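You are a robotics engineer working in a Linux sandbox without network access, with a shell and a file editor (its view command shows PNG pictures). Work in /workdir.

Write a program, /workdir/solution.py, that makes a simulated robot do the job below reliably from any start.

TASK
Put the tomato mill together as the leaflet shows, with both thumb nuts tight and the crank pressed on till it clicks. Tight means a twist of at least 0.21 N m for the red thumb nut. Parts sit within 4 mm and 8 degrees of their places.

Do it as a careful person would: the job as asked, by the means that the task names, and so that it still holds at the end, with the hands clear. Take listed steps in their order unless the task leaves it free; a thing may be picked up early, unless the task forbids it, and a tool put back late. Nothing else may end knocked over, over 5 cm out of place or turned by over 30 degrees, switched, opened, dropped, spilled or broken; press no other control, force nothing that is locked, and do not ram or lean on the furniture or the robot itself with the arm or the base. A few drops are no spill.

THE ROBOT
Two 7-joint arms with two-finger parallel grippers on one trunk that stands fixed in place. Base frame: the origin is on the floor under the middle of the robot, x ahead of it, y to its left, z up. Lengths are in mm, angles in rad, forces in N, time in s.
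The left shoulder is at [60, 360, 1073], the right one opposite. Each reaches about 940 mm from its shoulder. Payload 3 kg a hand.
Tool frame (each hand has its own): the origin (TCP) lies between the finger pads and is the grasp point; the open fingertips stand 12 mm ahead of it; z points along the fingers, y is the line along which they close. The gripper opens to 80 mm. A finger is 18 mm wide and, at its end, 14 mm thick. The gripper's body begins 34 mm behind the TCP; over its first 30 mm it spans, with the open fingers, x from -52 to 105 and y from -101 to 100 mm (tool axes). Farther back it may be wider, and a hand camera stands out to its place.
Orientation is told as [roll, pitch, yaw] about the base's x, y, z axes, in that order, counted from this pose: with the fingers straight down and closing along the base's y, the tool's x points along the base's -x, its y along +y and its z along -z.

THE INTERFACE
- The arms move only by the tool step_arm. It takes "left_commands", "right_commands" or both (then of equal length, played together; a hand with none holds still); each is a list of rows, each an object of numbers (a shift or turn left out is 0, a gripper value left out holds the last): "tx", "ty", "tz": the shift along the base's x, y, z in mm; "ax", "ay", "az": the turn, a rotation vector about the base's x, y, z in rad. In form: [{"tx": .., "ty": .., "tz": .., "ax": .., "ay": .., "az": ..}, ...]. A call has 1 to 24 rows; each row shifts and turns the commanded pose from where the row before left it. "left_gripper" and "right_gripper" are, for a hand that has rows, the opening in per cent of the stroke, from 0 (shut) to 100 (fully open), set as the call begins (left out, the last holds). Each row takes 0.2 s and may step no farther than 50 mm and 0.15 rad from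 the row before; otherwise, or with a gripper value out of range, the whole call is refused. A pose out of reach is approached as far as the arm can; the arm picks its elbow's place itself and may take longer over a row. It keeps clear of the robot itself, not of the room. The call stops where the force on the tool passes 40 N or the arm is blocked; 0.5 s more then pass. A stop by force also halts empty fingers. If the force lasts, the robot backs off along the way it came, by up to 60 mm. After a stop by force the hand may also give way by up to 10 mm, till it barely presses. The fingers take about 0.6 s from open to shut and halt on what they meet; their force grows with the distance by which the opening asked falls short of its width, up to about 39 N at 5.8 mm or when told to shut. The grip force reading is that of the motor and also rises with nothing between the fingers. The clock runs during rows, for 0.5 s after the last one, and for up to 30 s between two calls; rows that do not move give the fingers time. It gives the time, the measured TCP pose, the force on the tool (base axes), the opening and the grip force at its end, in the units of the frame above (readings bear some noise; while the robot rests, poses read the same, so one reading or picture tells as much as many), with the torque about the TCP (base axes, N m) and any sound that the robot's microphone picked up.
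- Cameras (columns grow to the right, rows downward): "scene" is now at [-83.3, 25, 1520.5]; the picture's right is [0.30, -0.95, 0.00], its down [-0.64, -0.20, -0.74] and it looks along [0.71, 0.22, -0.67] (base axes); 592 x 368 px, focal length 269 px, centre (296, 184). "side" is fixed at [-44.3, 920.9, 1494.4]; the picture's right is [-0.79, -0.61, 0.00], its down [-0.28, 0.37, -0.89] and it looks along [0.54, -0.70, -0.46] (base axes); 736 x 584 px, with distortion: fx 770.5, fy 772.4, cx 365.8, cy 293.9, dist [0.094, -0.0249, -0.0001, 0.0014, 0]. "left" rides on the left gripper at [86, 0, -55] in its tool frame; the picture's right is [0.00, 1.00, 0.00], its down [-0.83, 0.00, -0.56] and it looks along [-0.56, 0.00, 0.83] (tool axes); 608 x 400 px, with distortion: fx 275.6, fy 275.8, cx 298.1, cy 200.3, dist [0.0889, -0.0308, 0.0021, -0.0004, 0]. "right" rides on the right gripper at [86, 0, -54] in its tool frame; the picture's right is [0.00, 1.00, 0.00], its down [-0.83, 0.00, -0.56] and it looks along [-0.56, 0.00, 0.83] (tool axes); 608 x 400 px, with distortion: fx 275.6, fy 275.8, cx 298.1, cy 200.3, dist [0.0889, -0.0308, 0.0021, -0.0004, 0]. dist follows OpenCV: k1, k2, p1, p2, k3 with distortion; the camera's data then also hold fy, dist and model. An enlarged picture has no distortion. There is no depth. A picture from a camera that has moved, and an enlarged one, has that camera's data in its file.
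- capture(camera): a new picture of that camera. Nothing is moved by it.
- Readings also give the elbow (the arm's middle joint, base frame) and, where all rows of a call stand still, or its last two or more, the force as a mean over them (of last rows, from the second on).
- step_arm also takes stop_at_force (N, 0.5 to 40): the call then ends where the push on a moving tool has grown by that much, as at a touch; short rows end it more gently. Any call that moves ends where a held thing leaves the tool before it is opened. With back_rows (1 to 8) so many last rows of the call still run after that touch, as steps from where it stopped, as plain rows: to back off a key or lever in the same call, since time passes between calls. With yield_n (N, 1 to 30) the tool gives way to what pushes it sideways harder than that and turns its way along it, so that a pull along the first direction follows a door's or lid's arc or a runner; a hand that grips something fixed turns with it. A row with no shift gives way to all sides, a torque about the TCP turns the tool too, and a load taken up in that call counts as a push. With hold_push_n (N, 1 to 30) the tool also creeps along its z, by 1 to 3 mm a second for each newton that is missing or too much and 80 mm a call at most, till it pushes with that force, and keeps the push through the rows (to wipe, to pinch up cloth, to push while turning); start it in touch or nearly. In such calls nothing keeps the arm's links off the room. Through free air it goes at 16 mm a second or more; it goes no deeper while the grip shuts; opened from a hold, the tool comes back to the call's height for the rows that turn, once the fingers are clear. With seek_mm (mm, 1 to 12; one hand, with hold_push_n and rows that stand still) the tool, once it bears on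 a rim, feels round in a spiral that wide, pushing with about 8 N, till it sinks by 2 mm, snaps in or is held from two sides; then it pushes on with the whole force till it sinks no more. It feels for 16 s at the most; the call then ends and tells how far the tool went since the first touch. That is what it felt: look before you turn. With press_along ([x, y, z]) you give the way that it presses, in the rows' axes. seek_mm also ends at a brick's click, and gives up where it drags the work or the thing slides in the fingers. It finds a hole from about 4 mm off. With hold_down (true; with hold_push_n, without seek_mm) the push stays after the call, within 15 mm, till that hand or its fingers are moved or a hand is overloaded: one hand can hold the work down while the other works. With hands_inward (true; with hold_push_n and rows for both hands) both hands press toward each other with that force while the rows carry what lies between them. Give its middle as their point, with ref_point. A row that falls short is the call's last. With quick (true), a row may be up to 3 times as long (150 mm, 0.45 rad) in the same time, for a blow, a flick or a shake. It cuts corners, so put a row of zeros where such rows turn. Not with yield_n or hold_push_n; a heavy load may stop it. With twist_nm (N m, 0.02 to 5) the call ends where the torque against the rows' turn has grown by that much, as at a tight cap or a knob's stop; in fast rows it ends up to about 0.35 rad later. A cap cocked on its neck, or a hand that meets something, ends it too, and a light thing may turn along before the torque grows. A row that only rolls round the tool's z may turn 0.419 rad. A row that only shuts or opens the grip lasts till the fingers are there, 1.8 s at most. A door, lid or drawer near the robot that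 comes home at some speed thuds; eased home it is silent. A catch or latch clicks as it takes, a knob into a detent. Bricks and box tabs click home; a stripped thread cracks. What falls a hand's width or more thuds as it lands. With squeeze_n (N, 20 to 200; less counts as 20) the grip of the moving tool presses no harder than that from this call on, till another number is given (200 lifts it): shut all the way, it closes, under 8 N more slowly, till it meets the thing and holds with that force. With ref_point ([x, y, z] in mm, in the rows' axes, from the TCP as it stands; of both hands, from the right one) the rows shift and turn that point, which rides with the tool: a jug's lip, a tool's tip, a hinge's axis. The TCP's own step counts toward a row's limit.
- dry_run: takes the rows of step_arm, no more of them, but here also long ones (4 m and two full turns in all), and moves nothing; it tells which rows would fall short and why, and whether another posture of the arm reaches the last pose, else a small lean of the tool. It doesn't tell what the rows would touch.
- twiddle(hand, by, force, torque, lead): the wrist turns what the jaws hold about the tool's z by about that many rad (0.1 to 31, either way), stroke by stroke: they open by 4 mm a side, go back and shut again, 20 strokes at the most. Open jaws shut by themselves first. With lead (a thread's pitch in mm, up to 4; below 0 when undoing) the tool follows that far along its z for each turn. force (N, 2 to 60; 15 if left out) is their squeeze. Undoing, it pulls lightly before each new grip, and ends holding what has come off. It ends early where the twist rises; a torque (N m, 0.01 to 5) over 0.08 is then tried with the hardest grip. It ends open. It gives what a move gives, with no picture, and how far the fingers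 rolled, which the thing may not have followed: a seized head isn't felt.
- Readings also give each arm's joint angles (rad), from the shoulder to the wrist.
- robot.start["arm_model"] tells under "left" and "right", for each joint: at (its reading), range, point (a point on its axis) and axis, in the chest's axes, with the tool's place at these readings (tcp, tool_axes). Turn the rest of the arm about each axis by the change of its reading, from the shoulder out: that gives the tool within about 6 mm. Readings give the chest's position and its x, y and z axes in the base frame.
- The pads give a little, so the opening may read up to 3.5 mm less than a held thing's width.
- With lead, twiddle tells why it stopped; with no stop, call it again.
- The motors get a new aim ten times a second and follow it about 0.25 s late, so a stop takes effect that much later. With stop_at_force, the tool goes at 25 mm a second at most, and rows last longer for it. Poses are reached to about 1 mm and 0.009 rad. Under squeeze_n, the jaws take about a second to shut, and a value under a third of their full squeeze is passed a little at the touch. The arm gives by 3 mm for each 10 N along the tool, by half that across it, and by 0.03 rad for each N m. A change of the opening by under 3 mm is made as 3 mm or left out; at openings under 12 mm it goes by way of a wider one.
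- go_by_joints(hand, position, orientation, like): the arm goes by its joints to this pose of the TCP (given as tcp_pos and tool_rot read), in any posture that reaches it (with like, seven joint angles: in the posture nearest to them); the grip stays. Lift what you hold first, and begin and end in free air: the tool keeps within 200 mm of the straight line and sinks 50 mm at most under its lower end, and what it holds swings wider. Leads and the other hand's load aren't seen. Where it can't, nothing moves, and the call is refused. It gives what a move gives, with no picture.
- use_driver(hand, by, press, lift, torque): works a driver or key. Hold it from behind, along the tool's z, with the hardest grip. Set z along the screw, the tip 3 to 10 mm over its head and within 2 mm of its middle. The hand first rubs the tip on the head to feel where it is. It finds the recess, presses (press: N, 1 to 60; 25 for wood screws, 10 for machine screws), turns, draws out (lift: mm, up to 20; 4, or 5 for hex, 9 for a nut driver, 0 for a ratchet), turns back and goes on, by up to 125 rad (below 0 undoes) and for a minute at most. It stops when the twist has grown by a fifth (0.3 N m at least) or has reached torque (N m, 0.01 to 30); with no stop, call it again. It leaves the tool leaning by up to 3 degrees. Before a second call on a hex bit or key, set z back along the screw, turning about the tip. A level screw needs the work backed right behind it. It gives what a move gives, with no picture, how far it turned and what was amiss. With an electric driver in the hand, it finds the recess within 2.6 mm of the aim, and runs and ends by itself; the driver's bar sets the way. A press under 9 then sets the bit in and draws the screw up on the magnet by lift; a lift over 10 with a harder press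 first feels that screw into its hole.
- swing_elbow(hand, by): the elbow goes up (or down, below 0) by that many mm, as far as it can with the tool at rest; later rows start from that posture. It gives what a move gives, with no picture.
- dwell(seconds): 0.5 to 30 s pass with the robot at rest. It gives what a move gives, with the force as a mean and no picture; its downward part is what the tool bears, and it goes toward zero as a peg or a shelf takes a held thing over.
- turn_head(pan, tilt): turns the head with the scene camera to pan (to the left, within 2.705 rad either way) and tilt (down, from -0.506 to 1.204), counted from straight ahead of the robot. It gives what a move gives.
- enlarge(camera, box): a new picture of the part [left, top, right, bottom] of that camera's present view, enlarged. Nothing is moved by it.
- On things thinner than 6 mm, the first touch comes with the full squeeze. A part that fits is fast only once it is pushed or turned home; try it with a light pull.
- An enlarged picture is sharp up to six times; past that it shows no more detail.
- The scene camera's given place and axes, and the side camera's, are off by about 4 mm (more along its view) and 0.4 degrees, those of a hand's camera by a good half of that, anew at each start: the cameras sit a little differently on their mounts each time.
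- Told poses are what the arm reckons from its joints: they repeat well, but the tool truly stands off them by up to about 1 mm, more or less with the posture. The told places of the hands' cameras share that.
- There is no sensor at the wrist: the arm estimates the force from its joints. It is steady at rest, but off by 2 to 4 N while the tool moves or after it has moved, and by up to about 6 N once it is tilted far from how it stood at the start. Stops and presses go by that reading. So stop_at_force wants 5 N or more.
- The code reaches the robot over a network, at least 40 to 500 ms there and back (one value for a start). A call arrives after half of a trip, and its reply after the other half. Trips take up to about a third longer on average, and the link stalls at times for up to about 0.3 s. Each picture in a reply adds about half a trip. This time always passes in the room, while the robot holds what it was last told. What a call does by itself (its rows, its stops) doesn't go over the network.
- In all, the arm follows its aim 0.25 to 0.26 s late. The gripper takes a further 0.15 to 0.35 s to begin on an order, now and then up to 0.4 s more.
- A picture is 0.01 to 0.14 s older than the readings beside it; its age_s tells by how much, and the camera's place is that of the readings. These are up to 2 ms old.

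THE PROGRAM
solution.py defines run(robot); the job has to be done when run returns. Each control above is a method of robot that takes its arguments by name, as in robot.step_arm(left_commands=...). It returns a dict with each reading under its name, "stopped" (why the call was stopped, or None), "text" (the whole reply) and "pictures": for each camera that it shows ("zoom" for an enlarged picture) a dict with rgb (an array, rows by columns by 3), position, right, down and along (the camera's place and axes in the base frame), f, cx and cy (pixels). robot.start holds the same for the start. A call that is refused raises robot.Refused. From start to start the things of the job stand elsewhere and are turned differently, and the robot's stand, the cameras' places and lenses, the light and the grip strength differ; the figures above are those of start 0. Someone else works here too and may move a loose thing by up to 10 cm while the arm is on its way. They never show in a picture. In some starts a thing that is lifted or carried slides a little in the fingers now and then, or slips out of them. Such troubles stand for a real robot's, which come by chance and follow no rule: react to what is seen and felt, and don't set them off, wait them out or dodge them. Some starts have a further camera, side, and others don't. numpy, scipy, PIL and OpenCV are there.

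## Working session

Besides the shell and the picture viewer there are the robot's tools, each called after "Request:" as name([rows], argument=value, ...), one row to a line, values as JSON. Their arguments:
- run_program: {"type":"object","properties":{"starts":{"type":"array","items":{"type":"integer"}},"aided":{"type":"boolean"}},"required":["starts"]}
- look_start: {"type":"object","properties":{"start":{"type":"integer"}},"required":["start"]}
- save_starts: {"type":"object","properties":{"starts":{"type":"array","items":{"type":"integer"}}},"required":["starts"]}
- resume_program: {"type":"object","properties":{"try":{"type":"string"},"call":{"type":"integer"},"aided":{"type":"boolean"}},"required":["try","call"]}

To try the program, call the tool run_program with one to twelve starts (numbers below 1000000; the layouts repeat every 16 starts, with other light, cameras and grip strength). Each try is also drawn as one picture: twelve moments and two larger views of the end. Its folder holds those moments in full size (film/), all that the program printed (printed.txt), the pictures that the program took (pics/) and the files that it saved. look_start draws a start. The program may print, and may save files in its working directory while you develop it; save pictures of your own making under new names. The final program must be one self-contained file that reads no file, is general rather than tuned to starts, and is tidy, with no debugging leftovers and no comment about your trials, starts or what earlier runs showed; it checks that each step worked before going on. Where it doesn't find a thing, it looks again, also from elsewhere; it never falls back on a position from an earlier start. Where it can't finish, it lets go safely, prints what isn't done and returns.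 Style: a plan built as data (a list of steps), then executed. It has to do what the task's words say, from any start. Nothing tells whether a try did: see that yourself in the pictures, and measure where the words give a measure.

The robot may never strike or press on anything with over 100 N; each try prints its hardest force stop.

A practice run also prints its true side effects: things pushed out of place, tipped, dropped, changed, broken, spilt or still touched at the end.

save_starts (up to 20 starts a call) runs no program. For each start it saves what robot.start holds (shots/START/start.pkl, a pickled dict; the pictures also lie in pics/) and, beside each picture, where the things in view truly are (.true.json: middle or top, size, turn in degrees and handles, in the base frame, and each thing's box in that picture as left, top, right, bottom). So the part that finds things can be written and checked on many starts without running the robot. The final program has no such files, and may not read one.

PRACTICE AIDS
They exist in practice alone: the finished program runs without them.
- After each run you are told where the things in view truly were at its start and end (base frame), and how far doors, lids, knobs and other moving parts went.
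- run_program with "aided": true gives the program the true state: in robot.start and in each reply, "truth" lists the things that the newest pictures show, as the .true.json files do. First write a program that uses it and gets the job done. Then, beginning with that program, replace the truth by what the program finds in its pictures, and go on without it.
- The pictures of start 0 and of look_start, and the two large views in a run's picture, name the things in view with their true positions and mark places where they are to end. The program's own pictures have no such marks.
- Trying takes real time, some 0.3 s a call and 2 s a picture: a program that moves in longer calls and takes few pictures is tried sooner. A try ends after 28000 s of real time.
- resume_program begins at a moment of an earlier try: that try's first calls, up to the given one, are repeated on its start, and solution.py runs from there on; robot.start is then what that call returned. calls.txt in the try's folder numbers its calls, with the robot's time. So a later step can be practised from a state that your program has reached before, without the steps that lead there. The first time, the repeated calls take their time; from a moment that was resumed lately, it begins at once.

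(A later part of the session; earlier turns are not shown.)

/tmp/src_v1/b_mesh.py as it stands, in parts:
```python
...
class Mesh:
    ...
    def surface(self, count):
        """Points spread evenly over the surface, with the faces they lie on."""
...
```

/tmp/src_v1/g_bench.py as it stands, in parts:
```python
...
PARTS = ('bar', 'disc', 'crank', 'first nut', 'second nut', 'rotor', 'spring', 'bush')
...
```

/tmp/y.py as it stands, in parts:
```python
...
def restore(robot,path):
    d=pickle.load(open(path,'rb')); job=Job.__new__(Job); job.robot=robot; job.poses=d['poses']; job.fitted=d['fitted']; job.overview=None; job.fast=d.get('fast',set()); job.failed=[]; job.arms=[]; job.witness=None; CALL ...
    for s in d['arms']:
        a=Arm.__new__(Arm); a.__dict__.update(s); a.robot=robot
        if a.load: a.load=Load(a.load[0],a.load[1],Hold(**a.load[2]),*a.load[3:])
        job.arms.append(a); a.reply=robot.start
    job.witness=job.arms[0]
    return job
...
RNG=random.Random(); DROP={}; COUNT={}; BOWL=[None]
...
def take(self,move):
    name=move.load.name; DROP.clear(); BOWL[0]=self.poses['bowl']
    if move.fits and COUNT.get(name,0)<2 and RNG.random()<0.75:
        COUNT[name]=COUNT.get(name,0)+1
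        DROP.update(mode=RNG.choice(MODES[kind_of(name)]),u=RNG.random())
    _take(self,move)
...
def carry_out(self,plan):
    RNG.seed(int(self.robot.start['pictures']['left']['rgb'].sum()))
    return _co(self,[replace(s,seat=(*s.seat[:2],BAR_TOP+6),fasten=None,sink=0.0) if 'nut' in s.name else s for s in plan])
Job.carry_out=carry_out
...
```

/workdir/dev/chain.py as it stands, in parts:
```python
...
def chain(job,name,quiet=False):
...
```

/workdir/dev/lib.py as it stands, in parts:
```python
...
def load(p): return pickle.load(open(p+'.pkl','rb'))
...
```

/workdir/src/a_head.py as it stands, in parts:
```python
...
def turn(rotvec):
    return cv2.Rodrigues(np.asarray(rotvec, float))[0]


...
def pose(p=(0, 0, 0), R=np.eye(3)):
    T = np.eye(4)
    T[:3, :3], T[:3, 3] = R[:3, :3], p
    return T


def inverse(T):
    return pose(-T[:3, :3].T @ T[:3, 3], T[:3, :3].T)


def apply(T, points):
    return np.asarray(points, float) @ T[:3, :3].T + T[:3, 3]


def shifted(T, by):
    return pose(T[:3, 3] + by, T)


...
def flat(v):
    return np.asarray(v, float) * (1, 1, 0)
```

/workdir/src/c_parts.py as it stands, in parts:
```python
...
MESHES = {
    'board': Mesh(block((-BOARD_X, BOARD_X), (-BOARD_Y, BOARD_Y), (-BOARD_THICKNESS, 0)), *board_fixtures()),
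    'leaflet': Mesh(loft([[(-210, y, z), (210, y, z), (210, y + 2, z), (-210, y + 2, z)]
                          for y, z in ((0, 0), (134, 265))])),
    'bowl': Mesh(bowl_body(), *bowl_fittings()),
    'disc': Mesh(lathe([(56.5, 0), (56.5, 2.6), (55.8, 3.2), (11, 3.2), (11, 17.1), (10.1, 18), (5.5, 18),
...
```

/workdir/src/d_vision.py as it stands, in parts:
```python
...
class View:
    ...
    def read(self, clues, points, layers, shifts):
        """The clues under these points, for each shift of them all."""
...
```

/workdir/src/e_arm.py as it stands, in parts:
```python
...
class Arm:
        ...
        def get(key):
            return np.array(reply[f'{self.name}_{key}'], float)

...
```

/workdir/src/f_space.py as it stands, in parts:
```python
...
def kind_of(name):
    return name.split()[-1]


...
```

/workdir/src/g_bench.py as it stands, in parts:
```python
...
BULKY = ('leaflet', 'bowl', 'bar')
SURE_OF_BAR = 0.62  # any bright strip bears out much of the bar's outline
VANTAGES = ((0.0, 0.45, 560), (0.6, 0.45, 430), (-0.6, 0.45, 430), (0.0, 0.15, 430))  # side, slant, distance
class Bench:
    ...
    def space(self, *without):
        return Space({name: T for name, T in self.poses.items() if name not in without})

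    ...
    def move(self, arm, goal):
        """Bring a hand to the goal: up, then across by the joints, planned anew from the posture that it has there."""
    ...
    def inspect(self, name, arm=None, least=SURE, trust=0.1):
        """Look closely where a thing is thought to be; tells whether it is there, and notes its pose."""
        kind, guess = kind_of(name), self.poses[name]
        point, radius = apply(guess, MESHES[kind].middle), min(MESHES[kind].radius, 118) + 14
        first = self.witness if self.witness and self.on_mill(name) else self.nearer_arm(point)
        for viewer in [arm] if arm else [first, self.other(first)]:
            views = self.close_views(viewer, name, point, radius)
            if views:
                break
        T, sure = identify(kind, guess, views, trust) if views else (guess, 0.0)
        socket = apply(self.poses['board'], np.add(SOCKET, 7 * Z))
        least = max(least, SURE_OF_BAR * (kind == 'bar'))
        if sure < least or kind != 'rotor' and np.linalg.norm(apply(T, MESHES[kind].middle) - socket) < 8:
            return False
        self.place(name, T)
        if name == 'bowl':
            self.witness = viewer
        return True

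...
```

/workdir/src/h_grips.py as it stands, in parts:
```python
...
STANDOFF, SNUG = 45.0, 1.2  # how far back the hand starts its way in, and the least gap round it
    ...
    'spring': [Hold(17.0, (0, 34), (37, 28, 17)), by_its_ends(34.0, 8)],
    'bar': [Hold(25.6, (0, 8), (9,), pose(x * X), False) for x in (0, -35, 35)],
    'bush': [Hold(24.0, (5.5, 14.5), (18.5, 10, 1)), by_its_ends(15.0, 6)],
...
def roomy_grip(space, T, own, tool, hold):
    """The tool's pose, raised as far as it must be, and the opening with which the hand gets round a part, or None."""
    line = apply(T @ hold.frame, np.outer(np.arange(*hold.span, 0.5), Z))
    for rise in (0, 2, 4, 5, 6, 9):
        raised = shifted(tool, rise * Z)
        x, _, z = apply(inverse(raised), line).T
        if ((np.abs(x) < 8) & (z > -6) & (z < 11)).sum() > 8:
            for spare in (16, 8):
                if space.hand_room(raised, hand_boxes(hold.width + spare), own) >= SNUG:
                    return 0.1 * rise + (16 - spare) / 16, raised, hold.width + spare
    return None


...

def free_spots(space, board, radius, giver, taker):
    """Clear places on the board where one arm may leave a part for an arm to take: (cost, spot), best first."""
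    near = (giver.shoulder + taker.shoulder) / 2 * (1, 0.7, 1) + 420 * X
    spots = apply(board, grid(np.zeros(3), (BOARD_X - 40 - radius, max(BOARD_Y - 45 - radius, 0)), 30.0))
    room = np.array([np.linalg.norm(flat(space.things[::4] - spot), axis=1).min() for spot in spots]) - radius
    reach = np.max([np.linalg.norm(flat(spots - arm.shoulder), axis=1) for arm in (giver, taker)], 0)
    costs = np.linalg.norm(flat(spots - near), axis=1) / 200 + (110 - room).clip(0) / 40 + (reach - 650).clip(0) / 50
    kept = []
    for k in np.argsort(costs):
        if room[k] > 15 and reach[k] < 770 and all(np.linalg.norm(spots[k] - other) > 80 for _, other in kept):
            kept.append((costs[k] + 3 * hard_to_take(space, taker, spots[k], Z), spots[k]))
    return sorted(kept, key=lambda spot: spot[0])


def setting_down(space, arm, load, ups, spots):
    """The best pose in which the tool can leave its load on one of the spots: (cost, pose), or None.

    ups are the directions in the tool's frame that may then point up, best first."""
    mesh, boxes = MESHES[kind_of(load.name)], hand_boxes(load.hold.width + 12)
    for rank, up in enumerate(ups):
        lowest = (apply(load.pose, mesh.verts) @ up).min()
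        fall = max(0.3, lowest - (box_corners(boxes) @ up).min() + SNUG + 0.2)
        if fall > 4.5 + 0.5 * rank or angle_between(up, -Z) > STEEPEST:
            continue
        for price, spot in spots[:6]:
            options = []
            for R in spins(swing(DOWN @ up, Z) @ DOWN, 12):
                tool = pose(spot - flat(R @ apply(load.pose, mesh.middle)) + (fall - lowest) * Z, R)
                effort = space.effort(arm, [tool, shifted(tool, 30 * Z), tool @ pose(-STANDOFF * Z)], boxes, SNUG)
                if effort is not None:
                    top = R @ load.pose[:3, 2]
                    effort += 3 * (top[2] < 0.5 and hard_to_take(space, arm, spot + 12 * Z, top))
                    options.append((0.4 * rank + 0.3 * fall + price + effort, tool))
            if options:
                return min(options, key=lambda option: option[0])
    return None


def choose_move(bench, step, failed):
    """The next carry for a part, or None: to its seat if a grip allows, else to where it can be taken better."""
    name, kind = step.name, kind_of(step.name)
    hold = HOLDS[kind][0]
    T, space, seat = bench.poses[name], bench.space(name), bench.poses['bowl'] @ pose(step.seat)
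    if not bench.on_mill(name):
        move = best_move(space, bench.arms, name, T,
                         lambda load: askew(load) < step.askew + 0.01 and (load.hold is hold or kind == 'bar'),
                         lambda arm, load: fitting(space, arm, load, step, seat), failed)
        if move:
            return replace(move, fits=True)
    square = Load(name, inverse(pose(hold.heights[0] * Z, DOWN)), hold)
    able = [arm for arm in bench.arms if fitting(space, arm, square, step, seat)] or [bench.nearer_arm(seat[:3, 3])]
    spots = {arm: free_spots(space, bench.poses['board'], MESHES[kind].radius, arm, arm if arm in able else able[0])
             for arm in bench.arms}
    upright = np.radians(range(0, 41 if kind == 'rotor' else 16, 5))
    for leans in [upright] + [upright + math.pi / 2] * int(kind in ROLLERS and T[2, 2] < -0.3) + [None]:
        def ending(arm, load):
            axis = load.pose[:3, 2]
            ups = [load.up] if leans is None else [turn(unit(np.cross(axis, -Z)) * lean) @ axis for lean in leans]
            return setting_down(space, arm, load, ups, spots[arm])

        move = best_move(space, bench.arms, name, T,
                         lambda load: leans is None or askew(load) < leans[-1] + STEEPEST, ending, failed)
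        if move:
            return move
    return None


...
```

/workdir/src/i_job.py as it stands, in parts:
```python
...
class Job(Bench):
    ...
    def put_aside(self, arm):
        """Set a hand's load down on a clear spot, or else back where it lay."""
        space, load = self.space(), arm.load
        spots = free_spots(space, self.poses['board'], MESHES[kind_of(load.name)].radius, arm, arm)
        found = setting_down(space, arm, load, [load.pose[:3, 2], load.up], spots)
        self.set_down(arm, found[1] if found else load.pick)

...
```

```bash
cd /workdir; cat src/e_arm.py; for s in 408 411 413 414 415; do echo == $s; grep -n -A6 "INDUCED DROP.* bar" runs/059_start$s/log.txt | cut -c1-170 | head -14; done
```

```text
# ---------------------------------------------------------------- arms

DOWN = np.diag([-1.0, 1.0, -1.0])
PICTURE = np.array([608, 400])
TOUCH = 6.0
ROW_KEYS = ('tx', 'ty', 'tz', 'ax', 'ay', 'az')


class Setback(Exception):
    """Something did not go as meant; the step may be tried again."""


def heading(yaw, pitch=0.0):
    """The tool's axes: fingers down, leaning by pitch about their closing line, turned by yaw."""
    return turn(Z * yaw) @ turn(Y * pitch) @ DOWN


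@dataclass
class Load:
    """What a hand holds: its name, its pose in the tool's frame, and the stretch of it between the pads."""
    name: str
    pose: np.ndarray
    hold: 'Hold'
    pick: np.ndarray = None  # the tool's pose where it is taken

    @property
    def up(self):
        """The direction in the tool's frame that pointed up where the load lay."""
        return self.pick[2, :3]


class Arm:
    """One arm with its gripper and hand camera."""

    def __init__(self, robot, name):
        self.robot, self.name = robot, name
        self.side = 1 if name == 'left' else -1
        self.model = {k: np.array(v, float) for k, v in robot.start['arm_model'][name].items()}
        self.chest = pose(robot.start['chest position'], np.array(robot.start['chest axes'], float).T)
        self.shoulder = apply(self.chest, self.model['point'][0])
        self.rest = pose(self.shoulder + (260, 0, 120), heading(-0.4 * self.side))
        self.note(robot.start)
        self.aim, self.load = self.tool, None
        self.lens = robot.start['pictures'][name]
        self.mount = inverse(self.tool) @ told_camera(self.lens)

    def note(self, reply):
        def get(key):
            return np.array(reply[f'{self.name}_{key}'], float)

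        self.tool = pose(get('tcp_pos'), Rotation.from_euler('xyz', get('tool_rot')).as_matrix() @ DOWN)
        self.joints, self.gap = get('joint angles'), float(get('finger_gap'))
        self.reply = reply
        return reply

    def forward(self, joints):
        """The tool's pose and each joint's point and axis at these angles."""
        R, p, points, axes = self.chest[:3, :3], self.chest[:3, 3], [], []
        for point, axis, by in zip(self.model['point'], self.model['axis'], joints - self.model['at']):
            points.append(R @ point + p)
            axes.append(R @ axis)
            R = R @ turn(axis * by)
            p = points[-1] - R @ point
        return pose(R @ self.model['tcp'] + p, R @ self.model['tool_axes'].T), np.array(points), np.array(axes)

    def posture(self, T):
        """Easy joint angles, elbow up, that put the tool at T, or None."""
        wrist = apply(T, (0, 0, -207))
        if np.linalg.norm(wrist - self.shoulder) > 803:
            return None
        low, high = self.model['range'].T + np.array([[0.1], [-0.1]])
        low[3], high[3] = 0.62, high[3] + 0.07
        middle, free = (low[6] + high[6]) / 2, np.array([1, 1, 0.15, 1, 1, 1, 1.0])
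        q, worst = np.array([0, 0.3, 0, 2.0, 0, 0.9, 0]), math.inf
        for count in range(30):
            now, points, axes = self.forward(q)
            miss = np.concatenate([(T[:3, 3] - now[:3, 3]) / 400, rotvec(T[:3, :3] @ now[:3, :3].T)])
            before, worst = worst, np.abs(miss).max()
            if worst < 0.002:
                return q if low[6] <= q[6] <= high[6] and abs(q[2]) < 0.7 else None
            if count > 8 and worst > 0.97 * before:
                break
            jac = np.vstack([np.cross(axes, now[:3, 3] - points).T / 400, axes.T])
            step = free * (jac.T @ np.linalg.solve(jac * free @ jac.T + 0.002 * np.eye(6), miss))
            q = q + step * min(1.0, 0.6 / np.abs(step).max())
            q[:6] = q[:6].clip(low[:6], high[:6])
            q[6] = (q[6] - middle + math.pi) % (2 * math.pi) + middle - math.pi
        return None

    def strain(self, joints):
        """How near the joints are to their ends, or the arm to its full stretch."""
        low, high = self.model['range'].T
        slack = np.r_[joints - low, high - joints, joints[3] - 0.5]
        return float(np.square((1 - slack / 0.7).clip(0)).sum())

    def azimuth(self, point):
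        return math.atan2(point[1] - self.shoulder[1], point[0] - self.shoulder[0])

    def play(self, rows, **options):
        """One step_arm call; gives why it stopped, if it did."""
        reply = self.note(self.robot.step_arm(**{f'{self.name}_commands': rows}, **options))
        for row in rows:
            step = np.array([row.get(k, 0.0) for k in ROW_KEYS])
            self.aim = nudged(self.aim, step, self.aim[:3, 3])
        if reply['stopped'] or 'hold_push_n' in options or not self.is_at(self.aim, 4.0):
            self.aim = self.tool
        return reply['stopped']

    def is_at(self, T, within):
        off = inverse(self.tool) @ T
        return np.linalg.norm(off[:3, 3]) < within and np.linalg.norm(rotvec(off)) < within / 100

    def follow(self, corners, pace=40.0, **options):
        """Go through these poses in straight lines, at most pace mm a row; gives why it stopped, if it did."""
        steps, at = [], self.aim
        for T in corners:
            step = np.r_[T[:3, 3] - at[:3, 3], rotvec(T[:3, :3] @ at[:3, :3].T)]
            count = math.ceil(max(np.linalg.norm(step[:3]) / pace, np.linalg.norm(step[3:]) / 0.14))
            if np.abs(step).max() > 1e-6:
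                steps, at = steps + [step / count] * count, T
        rows = [dict(zip(ROW_KEYS, map(float, step))) for step in steps]
        for k in range(0, len(rows), 24):
            stopped = self.play(rows[k:k + 24], **options)
            if stopped:
                return stopped
        return None

    def swing_to(self, T, joints):
        """Go to pose T by the joints, into that posture; gives why it stopped, if it did."""
        angles = Rotation.from_matrix(T[:3, :3] @ DOWN).as_euler('xyz')
        reply = self.note(self.robot.go_by_joints(hand=self.name, position=T[:3, 3].tolist(),
                                                  orientation=angles.tolist(), like=joints.tolist()))
        self.aim = T if self.is_at(T, 4.0) else self.tool
        return reply['stopped']

    def advance(self, shift, pace):
        """Shift the tool gently, and stop at a touch; gives why it stopped, if it did."""
        return self.follow([shifted(self.aim, shift)], pace, stop_at_force=TOUCH)

    def home_in(self, T, point=(0, 0, 0)):
        """Take out the arm's small errors, so that this point of the tool comes to where T puts it."""
        for _ in range(4):
            miss = np.r_[apply(T, point) - apply(self.tool, point), rotvec(T[:3, :3] @ self.tool[:3, :3].T)]
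            if np.linalg.norm(miss[:3]) < 0.35 and np.linalg.norm(miss[3:]) < 0.004:
                return
            self.follow([nudged(self.aim, 0.8 * miss, apply(self.aim, point))])

    def jaws(self, gap, **options):
        share = float(np.clip(100 * gap / STROKE, 0, 100))
        self.play([{}] * 5, **{f'{self.name}_gripper': share}, **options)

    def twiddle(self, **options):
        """Turn what lies between the jaws, then roll the open hand till its wrist is well inside its range."""
        reply = self.note(self.robot.twiddle(hand=self.name, **options))
        self.aim, (low, high) = self.tool, self.model['range'][6]
        back = np.clip(self.joints[6], low + 1.2, high - 1.2) - self.joints[6]
        self.follow([self.aim @ pose(R=turn(Z * back))])
        return reply

    def roll(self, by):
        """Roll about the tool's z and rest; gives the twist against a clockwise roll."""
        self.play([dict(zip(ROW_KEYS[3:], (by * self.tool[:3, 2]).tolist())), {}, {}, {}])
        return -self.tool[:3, 2] @ self.reply[f'{self.name}_wrist_torque']

    def proof_twist(self, twist):
        """Grip what lies between the open jaws and turn it by small steps, up to that twist; gives the twist felt."""
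        gap, felt = self.gap, []
        self.roll(-0.4)
        idle = np.mean([self.roll(0.035) for _ in range(6)])
        self.jaws(0)
        while len(felt) < 4 or len(felt) < 16 and np.mean(felt[-4:]) < twist:
            felt.append(self.roll(0.035) - idle)
        self.jaws(gap)
        return np.mean(felt[-4:])

    def holds(self):
        return self.load is not None and -4.5 < self.gap - self.load.hold.width < 3.0

    def check_load(self):
        """If the load is gone, open the jaws before the hand moves on: they may have shut on something else."""
        if self.load and not self.holds():
            load, self.load = self.load, None
            self.jaws(load.hold.width + 8)
            raise Setback(f'the {load.name} has slipped out')

    def viewpoint(self, point, azimuth, slant, distance):
        """The tool's pose from which the camera sees a point along that azimuth, slant rad off the plumb line."""
        R = heading(azimuth, float(np.clip(0.5 - slant, 0, 0.3)))
        sight = turn(Z * azimuth) @ (math.sin(slant), 0, -math.cos(slant))
        return pose(point - distance * sight - R @ self.mount[:3, 3], R)

    def pixel(self, point):
        """Where a point lies in the camera's whole picture, and how deep."""
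        local = apply(inverse(self.tool @ self.mount), point)
        depth = max(local[2], 30.0)
        return local[:2] / depth * self.lens['f'] + (self.lens['cx'], self.lens['cy']), depth

    def sees(self, point):
        return np.all(np.abs(self.pixel(point)[0] - PICTURE / 2) < PICTURE / 2 - 10)

    def zoom(self, point, radius):
        """An enlarged view of the ball of that radius round a point, once the arm has settled."""
        self.note(self.robot.dwell(seconds=0.5))
        middle, depth = self.pixel(point)
        height = np.clip(2 * radius * self.lens['f'] / depth, PICTURE[1] / 6, PICTURE[1])
        size = np.floor(PICTURE * height / PICTURE[1])
        corner = np.rint(np.clip(middle - size / 2, 0, PICTURE - size))
        box = [int(b) for b in (*corner, *(corner + size))]
        picture = self.robot.enlarge(camera=self.name, box=box)['pictures']['zoom']
        hand = [(Mesh(*finger_solids(self.gap)), self.tool)]
        if self.load:
            hand.append((MESHES[kind_of(self.load.name)], self.tool @ self.load.pose))
        return View(picture, self.tool, self.mount, hand)

    def sight_fingers(self):
        """Find how the camera sits on the hand from views of the open fingers; gives those views."""
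        views = [self.zoom(apply(self.tool, (2, side * 50, -3)), 21) for side in (-1, 1)]
        for view in views:
            view.hidden_by = []
        fingers, tool = Mesh(*finger_solids(STROKE)), views[0].tool
        T = tool
        for doubt in (3.0, 0.7):
            T, sure = fit(fingers, T, views, [doubt] * 3, (0.003, 0.001, 0.003), tool, (0, 0, 0), 800)
        if sure > 0.4:
            self.mount = inverse(T) @ tool @ self.mount
        return views if sure > 0.4 else []


== 408
125:[772] INDUCED DROP swing bar [ 73.6  31.  213. ] tilt 0.1 yaw -179.8
126-[775] SETBACK Setback('the bar has slipped out')
127-[782]   id 0.75 bowl [575.4  42.4 754.3] tilt 0.1 yaw -89.7
128-[782] STEP bar
129-[788]   id 0.42 bar [572.   41.8 889. ] tilt 0.0 yaw 92.6
130-[838]   id 0.36 bar [ 378.3 -122.3  779.2] tilt 0.0 yaw 90.0
131-[844]   id 0.36 bar [379.4 -84.6 779.9] tilt 0.0 yaw 90.0
== 411
126:[732] INDUCED DROP swing bar [281.9  49.2 213.3] tilt 0.2 yaw 175.7
127-[733]    * step_arm [] right [560.7, -220.5, 977.8] F [-0.6, -0.6, -0.3] M [0.08, -0.02, -0.03] gap 46.0 {'stopped': None, 'heard': 'thud'}
128-[735] SETBACK Setback('the bar has slipped out')
129-[742]   id 0.77 bowl [513.4 -30.6 754.2] tilt 0.2 yaw -86.1
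130-[742] STEP bar
131-[748]   id 0.29 bar [513.8 -31.2 884.3] tilt 0.0 yaw -86.2
132-[798]   id 0.86 bar [ 568.4 -260.2  760.7] tilt 2.9 yaw 90.2
--
147:[840] INDUCED DROP swing bar [119.7  32.3 214.6] tilt 1.5 yaw 178.3
148-[843] SETBACK Setback('the bar has slipped out')
149-[850]   id 0.75 bowl [513.5 -30.6 754.1] tilt 0.2 yaw -86.1
150-[850] STEP bar
151-[856]   id 0.35 bar [518.5 -48.7 887.3] tilt 0.0 yaw 92.3
152-[906]   id 0.30 bar [ 654.8 -313.7  750.3] tilt 0.0 yaw 89.2
== 413
131:[747] INDUCED DROP swing bar [ 45.9  21.  214.5] tilt 0.1 yaw -180.0
132-[750] SETBACK Setback('the bar has slipped out')
133-[757]   id 0.78 bowl [579.7 -19.7 753.6] tilt 0.2 yaw -90.0
134-[757] STEP bar
135-[763]   id 0.54 bar [580.1 -22.4 887.3] tilt 0.0 yaw -89.6
136-[763] FITTED bar [ 2.6 -0.1 -0.8] tilt 0.2 yaw 0.3
137-[763] STEP bush
== 414
75:[379] INDUCED DROP swing bar [ 66.9  26.9 213.6] tilt 0.3 yaw -179.9
76-[382] SETBACK Setback('the bar has slipped out')
77-[389]   id 0.71 bowl [665.5 -73.8 754.6] tilt 0.2 yaw -88.7
78-[389] STEP bar
79-[395]   id 0.61 bar [684.  -88.9 886.4] tilt 1.0 yaw 92.8
80-[395] NO MOVE bar 3.5s
81-[395] SETBACK Setback('no hand can get at the bar')
== 415
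97:[569] INDUCED DROP swing bar [ -2.3  -1.9 212.1] tilt 0.1 yaw 0.2
98-[572] SETBACK Setback('the bar has slipped out')
99-[579]   id 0.74 bowl [551.9  10.1 754.6] tilt 0.2 yaw 92.5
100-[579] STEP bar
101-[585]   id 0.32 bar [538.9  10.  890. ] tilt 0.0 yaw 94.6
102-[634]   id 0.35 bar [ 448.4 -100.6  746.8] tilt 0.0 yaw 90.0
103-[641]   id 0.50 bar [626.4 483.1 750.6] tilt 0.0 yaw 0.1
```

```bash
cd /workdir; sed -n 1,89p src/b_mesh.py | grep -n -i -B2 -A8 "cloud" | head -60; python3 - <<'E'
import sys; sys.path.insert(0,'dev')
from lib import *
for k,m in MESHES.items(): print(k,round(m.radius,1),len(m.cloud),len(m.verts))
E
```

```text
28-        self.middle = (low + high) / 2
29-        self.radius = np.linalg.norm(self.verts - self.middle, axis=1).max()
30:        self.cloud = np.r_[self.verts, self.surface(int(np.clip(self.areas.sum() / 12, 200, 2500)))[0]]
31-
32-    def surface(self, count):
33-        """Points spread evenly over the surface, with the faces they lie on."""
34-        total = np.cumsum(self.areas)
35-        k = np.arange(count) + 0.5
36-        face = np.searchsorted(total, k / count * total[-1])
37-        s, t = np.sqrt(k * 0.7548777 % 1)[:, None], (k * 0.5698403 % 1)[:, None]
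38-        a, b, c = self.verts[self.faces[face]].transpose(1, 0, 2)
board 468.4 2620 120
leaflet 257.4 2508 8
bowl 161.2 3356 856
disc 57.2 2221 360
rotor 70.7 1851 232
spring 18.8 548 280
bar 126.7 1477 128
bush 13.8 508 308
nut 16.7 630 364
crank 48.8 1203 512
```

```bash
cd /workdir; python3 - <<'E'
import re
p='src/h_grips.py'; s=open(p).read()
s=s.replace('''def free_spots(space, board, radius, giver, taker):
    """Clear places on the board where one arm may leave a part for an arm to take: (cost, spot), best first."""
    near = ''','''def free_spots(space, board, kind, giver, taker):
    """Clear places on the board where one arm may leave a part for an arm to take: (cost, spot), best first."""
    radius = min(MESHES[kind].radius, 72.0)  # a longer part is turned till it fits in
    near = ''')
s=s.replace('''                effort = space.effort(arm, [tool, shifted(tool, 30 * Z), tool @ pose(-STANDOFF * Z)], boxes, SNUG)
                if effort is not None:
                    top''','''                if cdist(flat(apply(tool @ load.pose, mesh.surface(80)[0])), flat(space.things[::4])).min() < 15:
                    continue
                effort = space.effort(arm, [tool, shifted(tool, 30 * Z), tool @ pose(-STANDOFF * Z)], boxes, SNUG)
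                if effort is not None:
                    top''')
s=s.replace('''    spots = {arm: free_spots(space, bench.poses['board'], MESHES[kind].radius, arm, arm if arm in able else able[0])
             for arm in bench.arms}''','''    spots = {arm: free_spots(space, bench.poses['board'], kind, arm, arm if arm in able else able[0])
             for arm in bench.arms}''')
open(p,'w').write(s)
p='src/i_job.py'; s=open(p).read()
s=s.replace("free_spots(space, self.poses['board'], MESHES[kind_of(load.name)].radius, arm, arm)","free_spots(space, self.poses['board'], kind_of(load.name), arm, arm)")
open(p,'w').write(s)
E
grep -n free_spots src/*.py dev/*.py
cat > /tmp/t1.py <<'E'
import sys; sys.path.insert(0,'/workdir/dev')
from chain import *
rng=np.random.default_rng(int(sys.argv[1]))
cps=[]
for d in sorted(glob.glob('/workdir/runs/05[279]_start*')):
    c=sorted(glob.glob(d+'/cp_*_bar.pkl'),key=lambda p:int(p.split('/')[-1].split('_')[1]))
    if c: cps.append(c[0])
print(len(cps))
for cp in cps[int(sys.argv[1])::2]:
    job=restore(cp)
    x,y,yaw=rng.uniform(-70,70),rng.choice([-1,1])*rng.uniform(18,50),rng.normal(0,0.08)
    job.poses['bar']=job.poses['bowl']@pose((x,y,133),turn(Z*yaw))
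    print(cp[-30:],round(x),round(y)); print('   '+'\n   '.join(chain(job,'bar')))
E
(timeout 500 python3 -u /tmp/t1.py 0 > /tmp/o0.txt 2>&1 &  timeout 500 python3 -u /tmp/t1.py 1 > /tmp/o1.txt 2>&1; wait); cat /tmp/o0.txt /tmp/o1.txt | cut -c1-150
```

```text
src/h_grips.py:138:def free_spots(space, board, kind, giver, taker):
src/h_grips.py:192:    spots = {arm: free_spots(space, bench.poses['board'], kind, arm, arm if arm in able else able[0])
src/i_job.py:289:        spots = free_spots(space, self.poses['board'], kind_of(load.name), arm, arm)
19
ns/052_start348/cp_353_bar.pkl 19 19
   left c3.2 ask 5 [549.  11. 896.] lean 5d yaw -89 -> relay t5 [449. 238. 775.] lean 0 yaw -30 2.0s
   left c1.2 ask 0 [448. 239. 768.] lean 0 yaw -30 -> FIT [530.  30. 903.] lean 0 yaw -90 0.1s
ns/052_start352/cp_328_bar.pkl 44 -47
   left c4.4 ask 0 [674. -46. 900.] lean 0 yaw -84 -> relay t0 [644. 237. 767.] lean 0 yaw -30 3.2s
   left c0.8 ask 0 [644. 237. 767.] lean 0 yaw -30 -> FIT [721.  -2. 901.] lean 0 yaw -90 0.0s
ns/052_start354/cp_341_bar.pkl 32 48
   left c3.8 ask 5 [678. -52. 896.] lean 5u yaw -93 -> relay t5 [553. 219. 774.] lean 0 yaw -150 1.9s
   left c0.9 ask 0 [553. 219. 768.] lean 0 yaw -150 -> FIT [630. -20. 902.] lean 0 yaw -90 0.1s
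ns/057_start400/cp_330_bar.pkl -70 45
   left c4.2 ask 0 [766.  69. 900.] lean 0 yaw -91 -> relay t0 [644. 236. 766.] lean 0 yaw -30 2.4s
   left c0.7 ask 0 [644. 236. 767.] lean 0 yaw -30 -> FIT [721.  -1. 901.] lean 0 yaw -90 0.0s
ns/057_start404/cp_424_bar.pkl 32 46
   left c4.3 ask 5 [776.  -2. 896.] lean 5d yaw -91 -> relay t5 [655. 238. 775.] lean 0 yaw 180 2.1s
   left c0.9 ask 0 [655. 238. 768.] lean 0 yaw 180 -> FIT [731.  30. 903.] lean 0 yaw -90 0.1s
ns/057_start407/cp_619_bar.pkl -28 -32
   left c3.2 ask 5 [491.  38. 896.] lean 5d yaw -91 -> relay t5 [448. 249. 774.] lean 0 yaw -30 3.8s
   left c1.1 ask 0 [447. 249. 767.] lean 0 yaw -30 -> FIT [522.  10. 902.] lean 0 yaw -91 0.1s
ns/059_start409/cp_743_bar.pkl -53 -39
   left c4.1 ask 15 [578.  53. 896.] lean 15u yaw -1 -> relay t5 [538. 299. 774.] lean 10u yaw 30 2.7s
   left c0.9 ask 0 [539. 300. 767.] lean 0 yaw -150 -> FIT [523.  18. 902.] lean 0 yaw 175 0.1s
ns/059_start411/cp_684_bar.pkl -16 50
   left c3.3 ask 5 [564. -12. 897.] lean 5d yaw -91 -> relay t5 [448. 207. 775.] lean 0 yaw -30 4.1s
   no slide
ns/059_start413/cp_699_bar.pkl 26 40
   left c3.2 ask 5 [620. -46. 897.] lean 5u yaw -91 -> relay t5 [504. 218. 775.] lean 0 yaw -150 3.2s
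   left c1.0 ask 0 [503. 218. 768.] lean 0 yaw -150 -> FIT [580. -20. 903.] lean 0 yaw -90 0.1s
ns/059_start415/cp_525_bar.pkl -51 41
   left c3.9 ask 0 [512. -44. 901.] lean 0 yaw -87 -> relay t0 [555. 239. 768.] lean 0 yaw -120 3.0s
   left c0.9 ask 0 [555. 239. 768.] lean 0 yaw -120 -> FIT [551.   9. 903.] lean 0 yaw -88 0.1s
19
ns/052_start349/cp_337_bar.pkl 2 23
   left c3.9 ask 5 [606.  13. 897.] lean 5u yaw -96 -> relay t5 [533. 236. 770.] lean 0 yaw -150 2.3s
   left c0.9 ask 0 [503. 218. 767.] lean 0 yaw -150 -> FIT [580. -20. 902.] lean 0 yaw -90 0.0s
ns/052_start353/cp_346_bar.pkl -26 32
   left c3.4 ask 5 [712.   7. 897.] lean 5d yaw -92 -> relay t5 [605. 220. 773.] lean 0 yaw 30 2.5s
   left c0.8 ask 0 [605. 220. 767.] lean 0 yaw 30 -> FIT [680. -20. 902.] lean 0 yaw -90 0.1s
ns/052_start355/cp_346_bar.pkl -13 19
   left c4.0 ask 5 [548.  77. 897.] lean 5u yaw -90 -> relay t5 [469. 270. 770.] lean 0 yaw -120 3.2s
   left c0.9 ask 0 [451. 240. 767.] lean 0 yaw -120 -> FIT [529.  30. 902.] lean 0 yaw -90 0.1s
ns/057_start402/cp_447_bar.pkl 5 29
   left c4.1 ask 5 [659.  10. 896.] lean 5d yaw -91 -> relay t5 [585. 235. 778.] lean 0 yaw -150 2.3s
   left c1.0 ask 0 [555. 217. 768.] lean 0 yaw -150 -> FIT [630. -20. 902.] lean 0 yaw -90 0.1s
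ns/057_start406/cp_351_bar.pkl -28 -22
   left c3.0 ask 5 [558.   7. 897.] lean 5d yaw -91 -> relay t5 [503. 188. 774.] lean 0 yaw -30 1.4s
   left c1.0 ask 0 [503. 188. 767.] lean 0 yaw -30 -> FIT [580. -20. 902.] lean 0 yaw -90 0.1s
ns/059_start408/cp_724_bar.pkl -42 -26
   left c2.9 ask 5 [548.  83. 896.] lean 5d yaw -90 -> relay t5 [497. 249. 774.] lean 0 yaw -30 3.2s
   left c1.0 ask 0 [496. 250. 767.] lean 0 yaw -30 -> FIT [574.  42. 902.] lean 0 yaw -90 0.0s
s/059_start410/cp_1033_bar.pkl -31 -49
   left c3.8 ask 5 [512.   1. 896.] lean 5u yaw -101 -> relay t5 [478. 207. 774.] lean 0 yaw -150 3.6s
   left c1.0 ask 0 [477. 207. 768.] lean 0 yaw -150 -> FIT [562. -29. 903.] lean 0 yaw -89 0.1s
s/059_start412/cp_1008_bar.pkl 31 -35
   left c3.0 ask 5 [494.  -2. 896.] lean 5u yaw -92 -> relay t5 [452. 239. 774.] lean 0 yaw 180 2.0s
   left c1.1 ask 0 [451. 239. 768.] lean 0 yaw 180 -> FIT [530.  30. 903.] lean 0 yaw -90 0.1s
ns/059_start414/cp_331_bar.pkl -48 -35
   left c3.5 ask 5 [631. -27. 896.] lean 5u yaw -79 -> relay t5 [586. 163. 775.] lean 0 yaw 30 2.2s
   left c1.2 ask 0 [587. 163. 768.] lean 0 yaw -150 -> FIT [666. -73. 903.] lean 0 yaw -89 0.1s
```

```bash
cd /workdir; cat > /tmp/t2.py <<'E'
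import sys; sys.path.insert(0,'/workdir/dev')
from lib import *
R={}
for d in sorted(glob.glob('/workdir/runs/0[45]*_start*')):
    c=sorted(glob.glob(d+'/cp_*_disc.pkl'),key=lambda p:int(p.split('/')[-1].split('_')[1]))
    if not c: continue
    job=restore(c[0]); B=job.poses['board']
    R.setdefault('board',[]).append(B[2,3]-754)
    for n,T in job.poses.items():
        if n in PARTS or n=='bowl':
            z=apply(inverse(B)@T,MESHES[kind_of(n)].verts)[:,2].min()
            R.setdefault(kind_of(n),[]).append(z)
for k,v in R.items(): print(k,len(v),np.percentile(v,[0,10,25,50,75,90,100]).round(1))
E
timeout 200 python3 /tmp/t2.py
```

```text
board 30 [-2.  -1.  -0.7 -0.4  0.2  0.5  1.4]
bowl 30 [-13.4  -0.5   0.2   0.7   1.3   1.7   1.9]
bar 30 [6.9 7.2 7.7 8.4 8.8 9.1 9.4]
disc 30 [-2.8 -1.6 -1.2 -0.6 -0.2  0.2  0.7]
crank 30 [-14.4 -14.1  -1.8  -0.5   0.3   0.8   1. ]
nut 60 [-14.3  -0.5   0.    0.7   1.1   1.5   2.7]
rotor 30 [-23.5 -14.2 -13.7  -8.8  -0.2   0.5   1.6]
spring 30 [-1.3 -0.4  0.2  0.5  1.   1.5  2.4]
bush 30 [-14.3  -2.6  -0.4   0.4   0.9   1.1   2. ]
```

```bash
cd /workdir; sed -i "s/'bar': \[Hold(25.6, (0, 8), (9,)/'bar': [Hold(25.6, (0, 10.5), (9,)/; s/for rise in (0, 2, 4, 5, 6, 9):/for rise in (0, 2, 4, 5, 6, 7, 9):/" src/h_grips.py; sed -i 's/SURE_OF_BAR = 0.62/SURE_OF_BAR = 0.66/' src/g_bench.py
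(timeout 500 python3 -u /tmp/t1.py 0 > /tmp/o0.txt 2>&1 &  timeout 500 python3 -u /tmp/t1.py 1 > /tmp/o1.txt 2>&1; wait); cat /tmp/o0.txt /tmp/o1.txt | grep -c FIT;  cat /tmp/o0.txt /tmp/o1.txt | grep  " no "
grep -h "  id .* bar" runs/0[45][0-9]_start3*/log.txt | awk '{print $3}' | sort -n | awk '{a[NR]=$1} END{print NR; for(i=1;i<=12;i++) printf "%s ",a[i]; print a[int(NR/2)]}'
```

```text
19
19
0.75 0.76 0.78 0.82 0.82 0.83 0.83 0.83 0.83 0.84 0.84 0.84 0.83
```

```bash
cd /workdir; for f in runs/0[3-5][0-9]_start*/log.txt; do grep -H "  id .* bar" $f | head -1; done | awk '{print $3}' | sort -n | awk '{a[NR]=$1} END{print NR; for(i=1;i<=12;i++) printf "%s ",a[i]; print a[int(NR/2)]}'; for f in runs/0[3-5][0-9]_start*/log.txt; do grep -B1 "FITTED bar" $f | head -1; done | awk '{print $3}' | sort -n | awk '{a[NR]=$1} END{print NR; for(i=1;i<=12;i++) printf "%s ",a[i]; print a[int(NR/2)]}'
```

```text
56
0.83 0.83 0.83 0.83 0.83 0.83 0.84 0.84 0.84 0.84 0.84 0.84 0.85
48
0.54 0.73 0.74 0.74 0.75 0.75 0.76 0.76 0.76 0.76 0.76 0.77 0.79
```

```bash
cd /workdir; python3 - <<'E'
p='src/g_bench.py'; s=open(p).read()
s=s.replace("SURE_OF_BAR = 0.66  # any bright strip bears out much of the bar's outline\n","STRIP = 0.15  # the bar has to be that much surer, as any bright strip bears out much of its outline\n")
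s=s.replace("        least = max(least, SURE_OF_BAR * (kind == 'bar'))\n","        least += STRIP * (kind == 'bar')\n")
open(p,'w').write(s)
s=open('dev/x_stress.py').read()
s=s.replace("if move.fits and COUNT.get(name,0)<2 and RNG.random()<0.75:","if move.fits and name=='bar' and COUNT.get(name,0)<3:").replace("u=RNG.random())","u=RNG.uniform(0.35,1))")
s=s.replace("for s in plan])","for s in plan[:5]])")
open('dev/x_stress_bar.py','w').write(s)
E
grep -n "STRIP" src/*.py; cat dev/x_log.py dev/x_stress_bar.py > /tmp/y.py; ./build.sh /tmp/y.py
```

```text
src/g_bench.py:5:STRIP = 0.15  # the bar has to be that much surer, as any bright strip bears out much of its outline
src/g_bench.py:111:        least += STRIP * (kind == 'bar')
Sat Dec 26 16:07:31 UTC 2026
```

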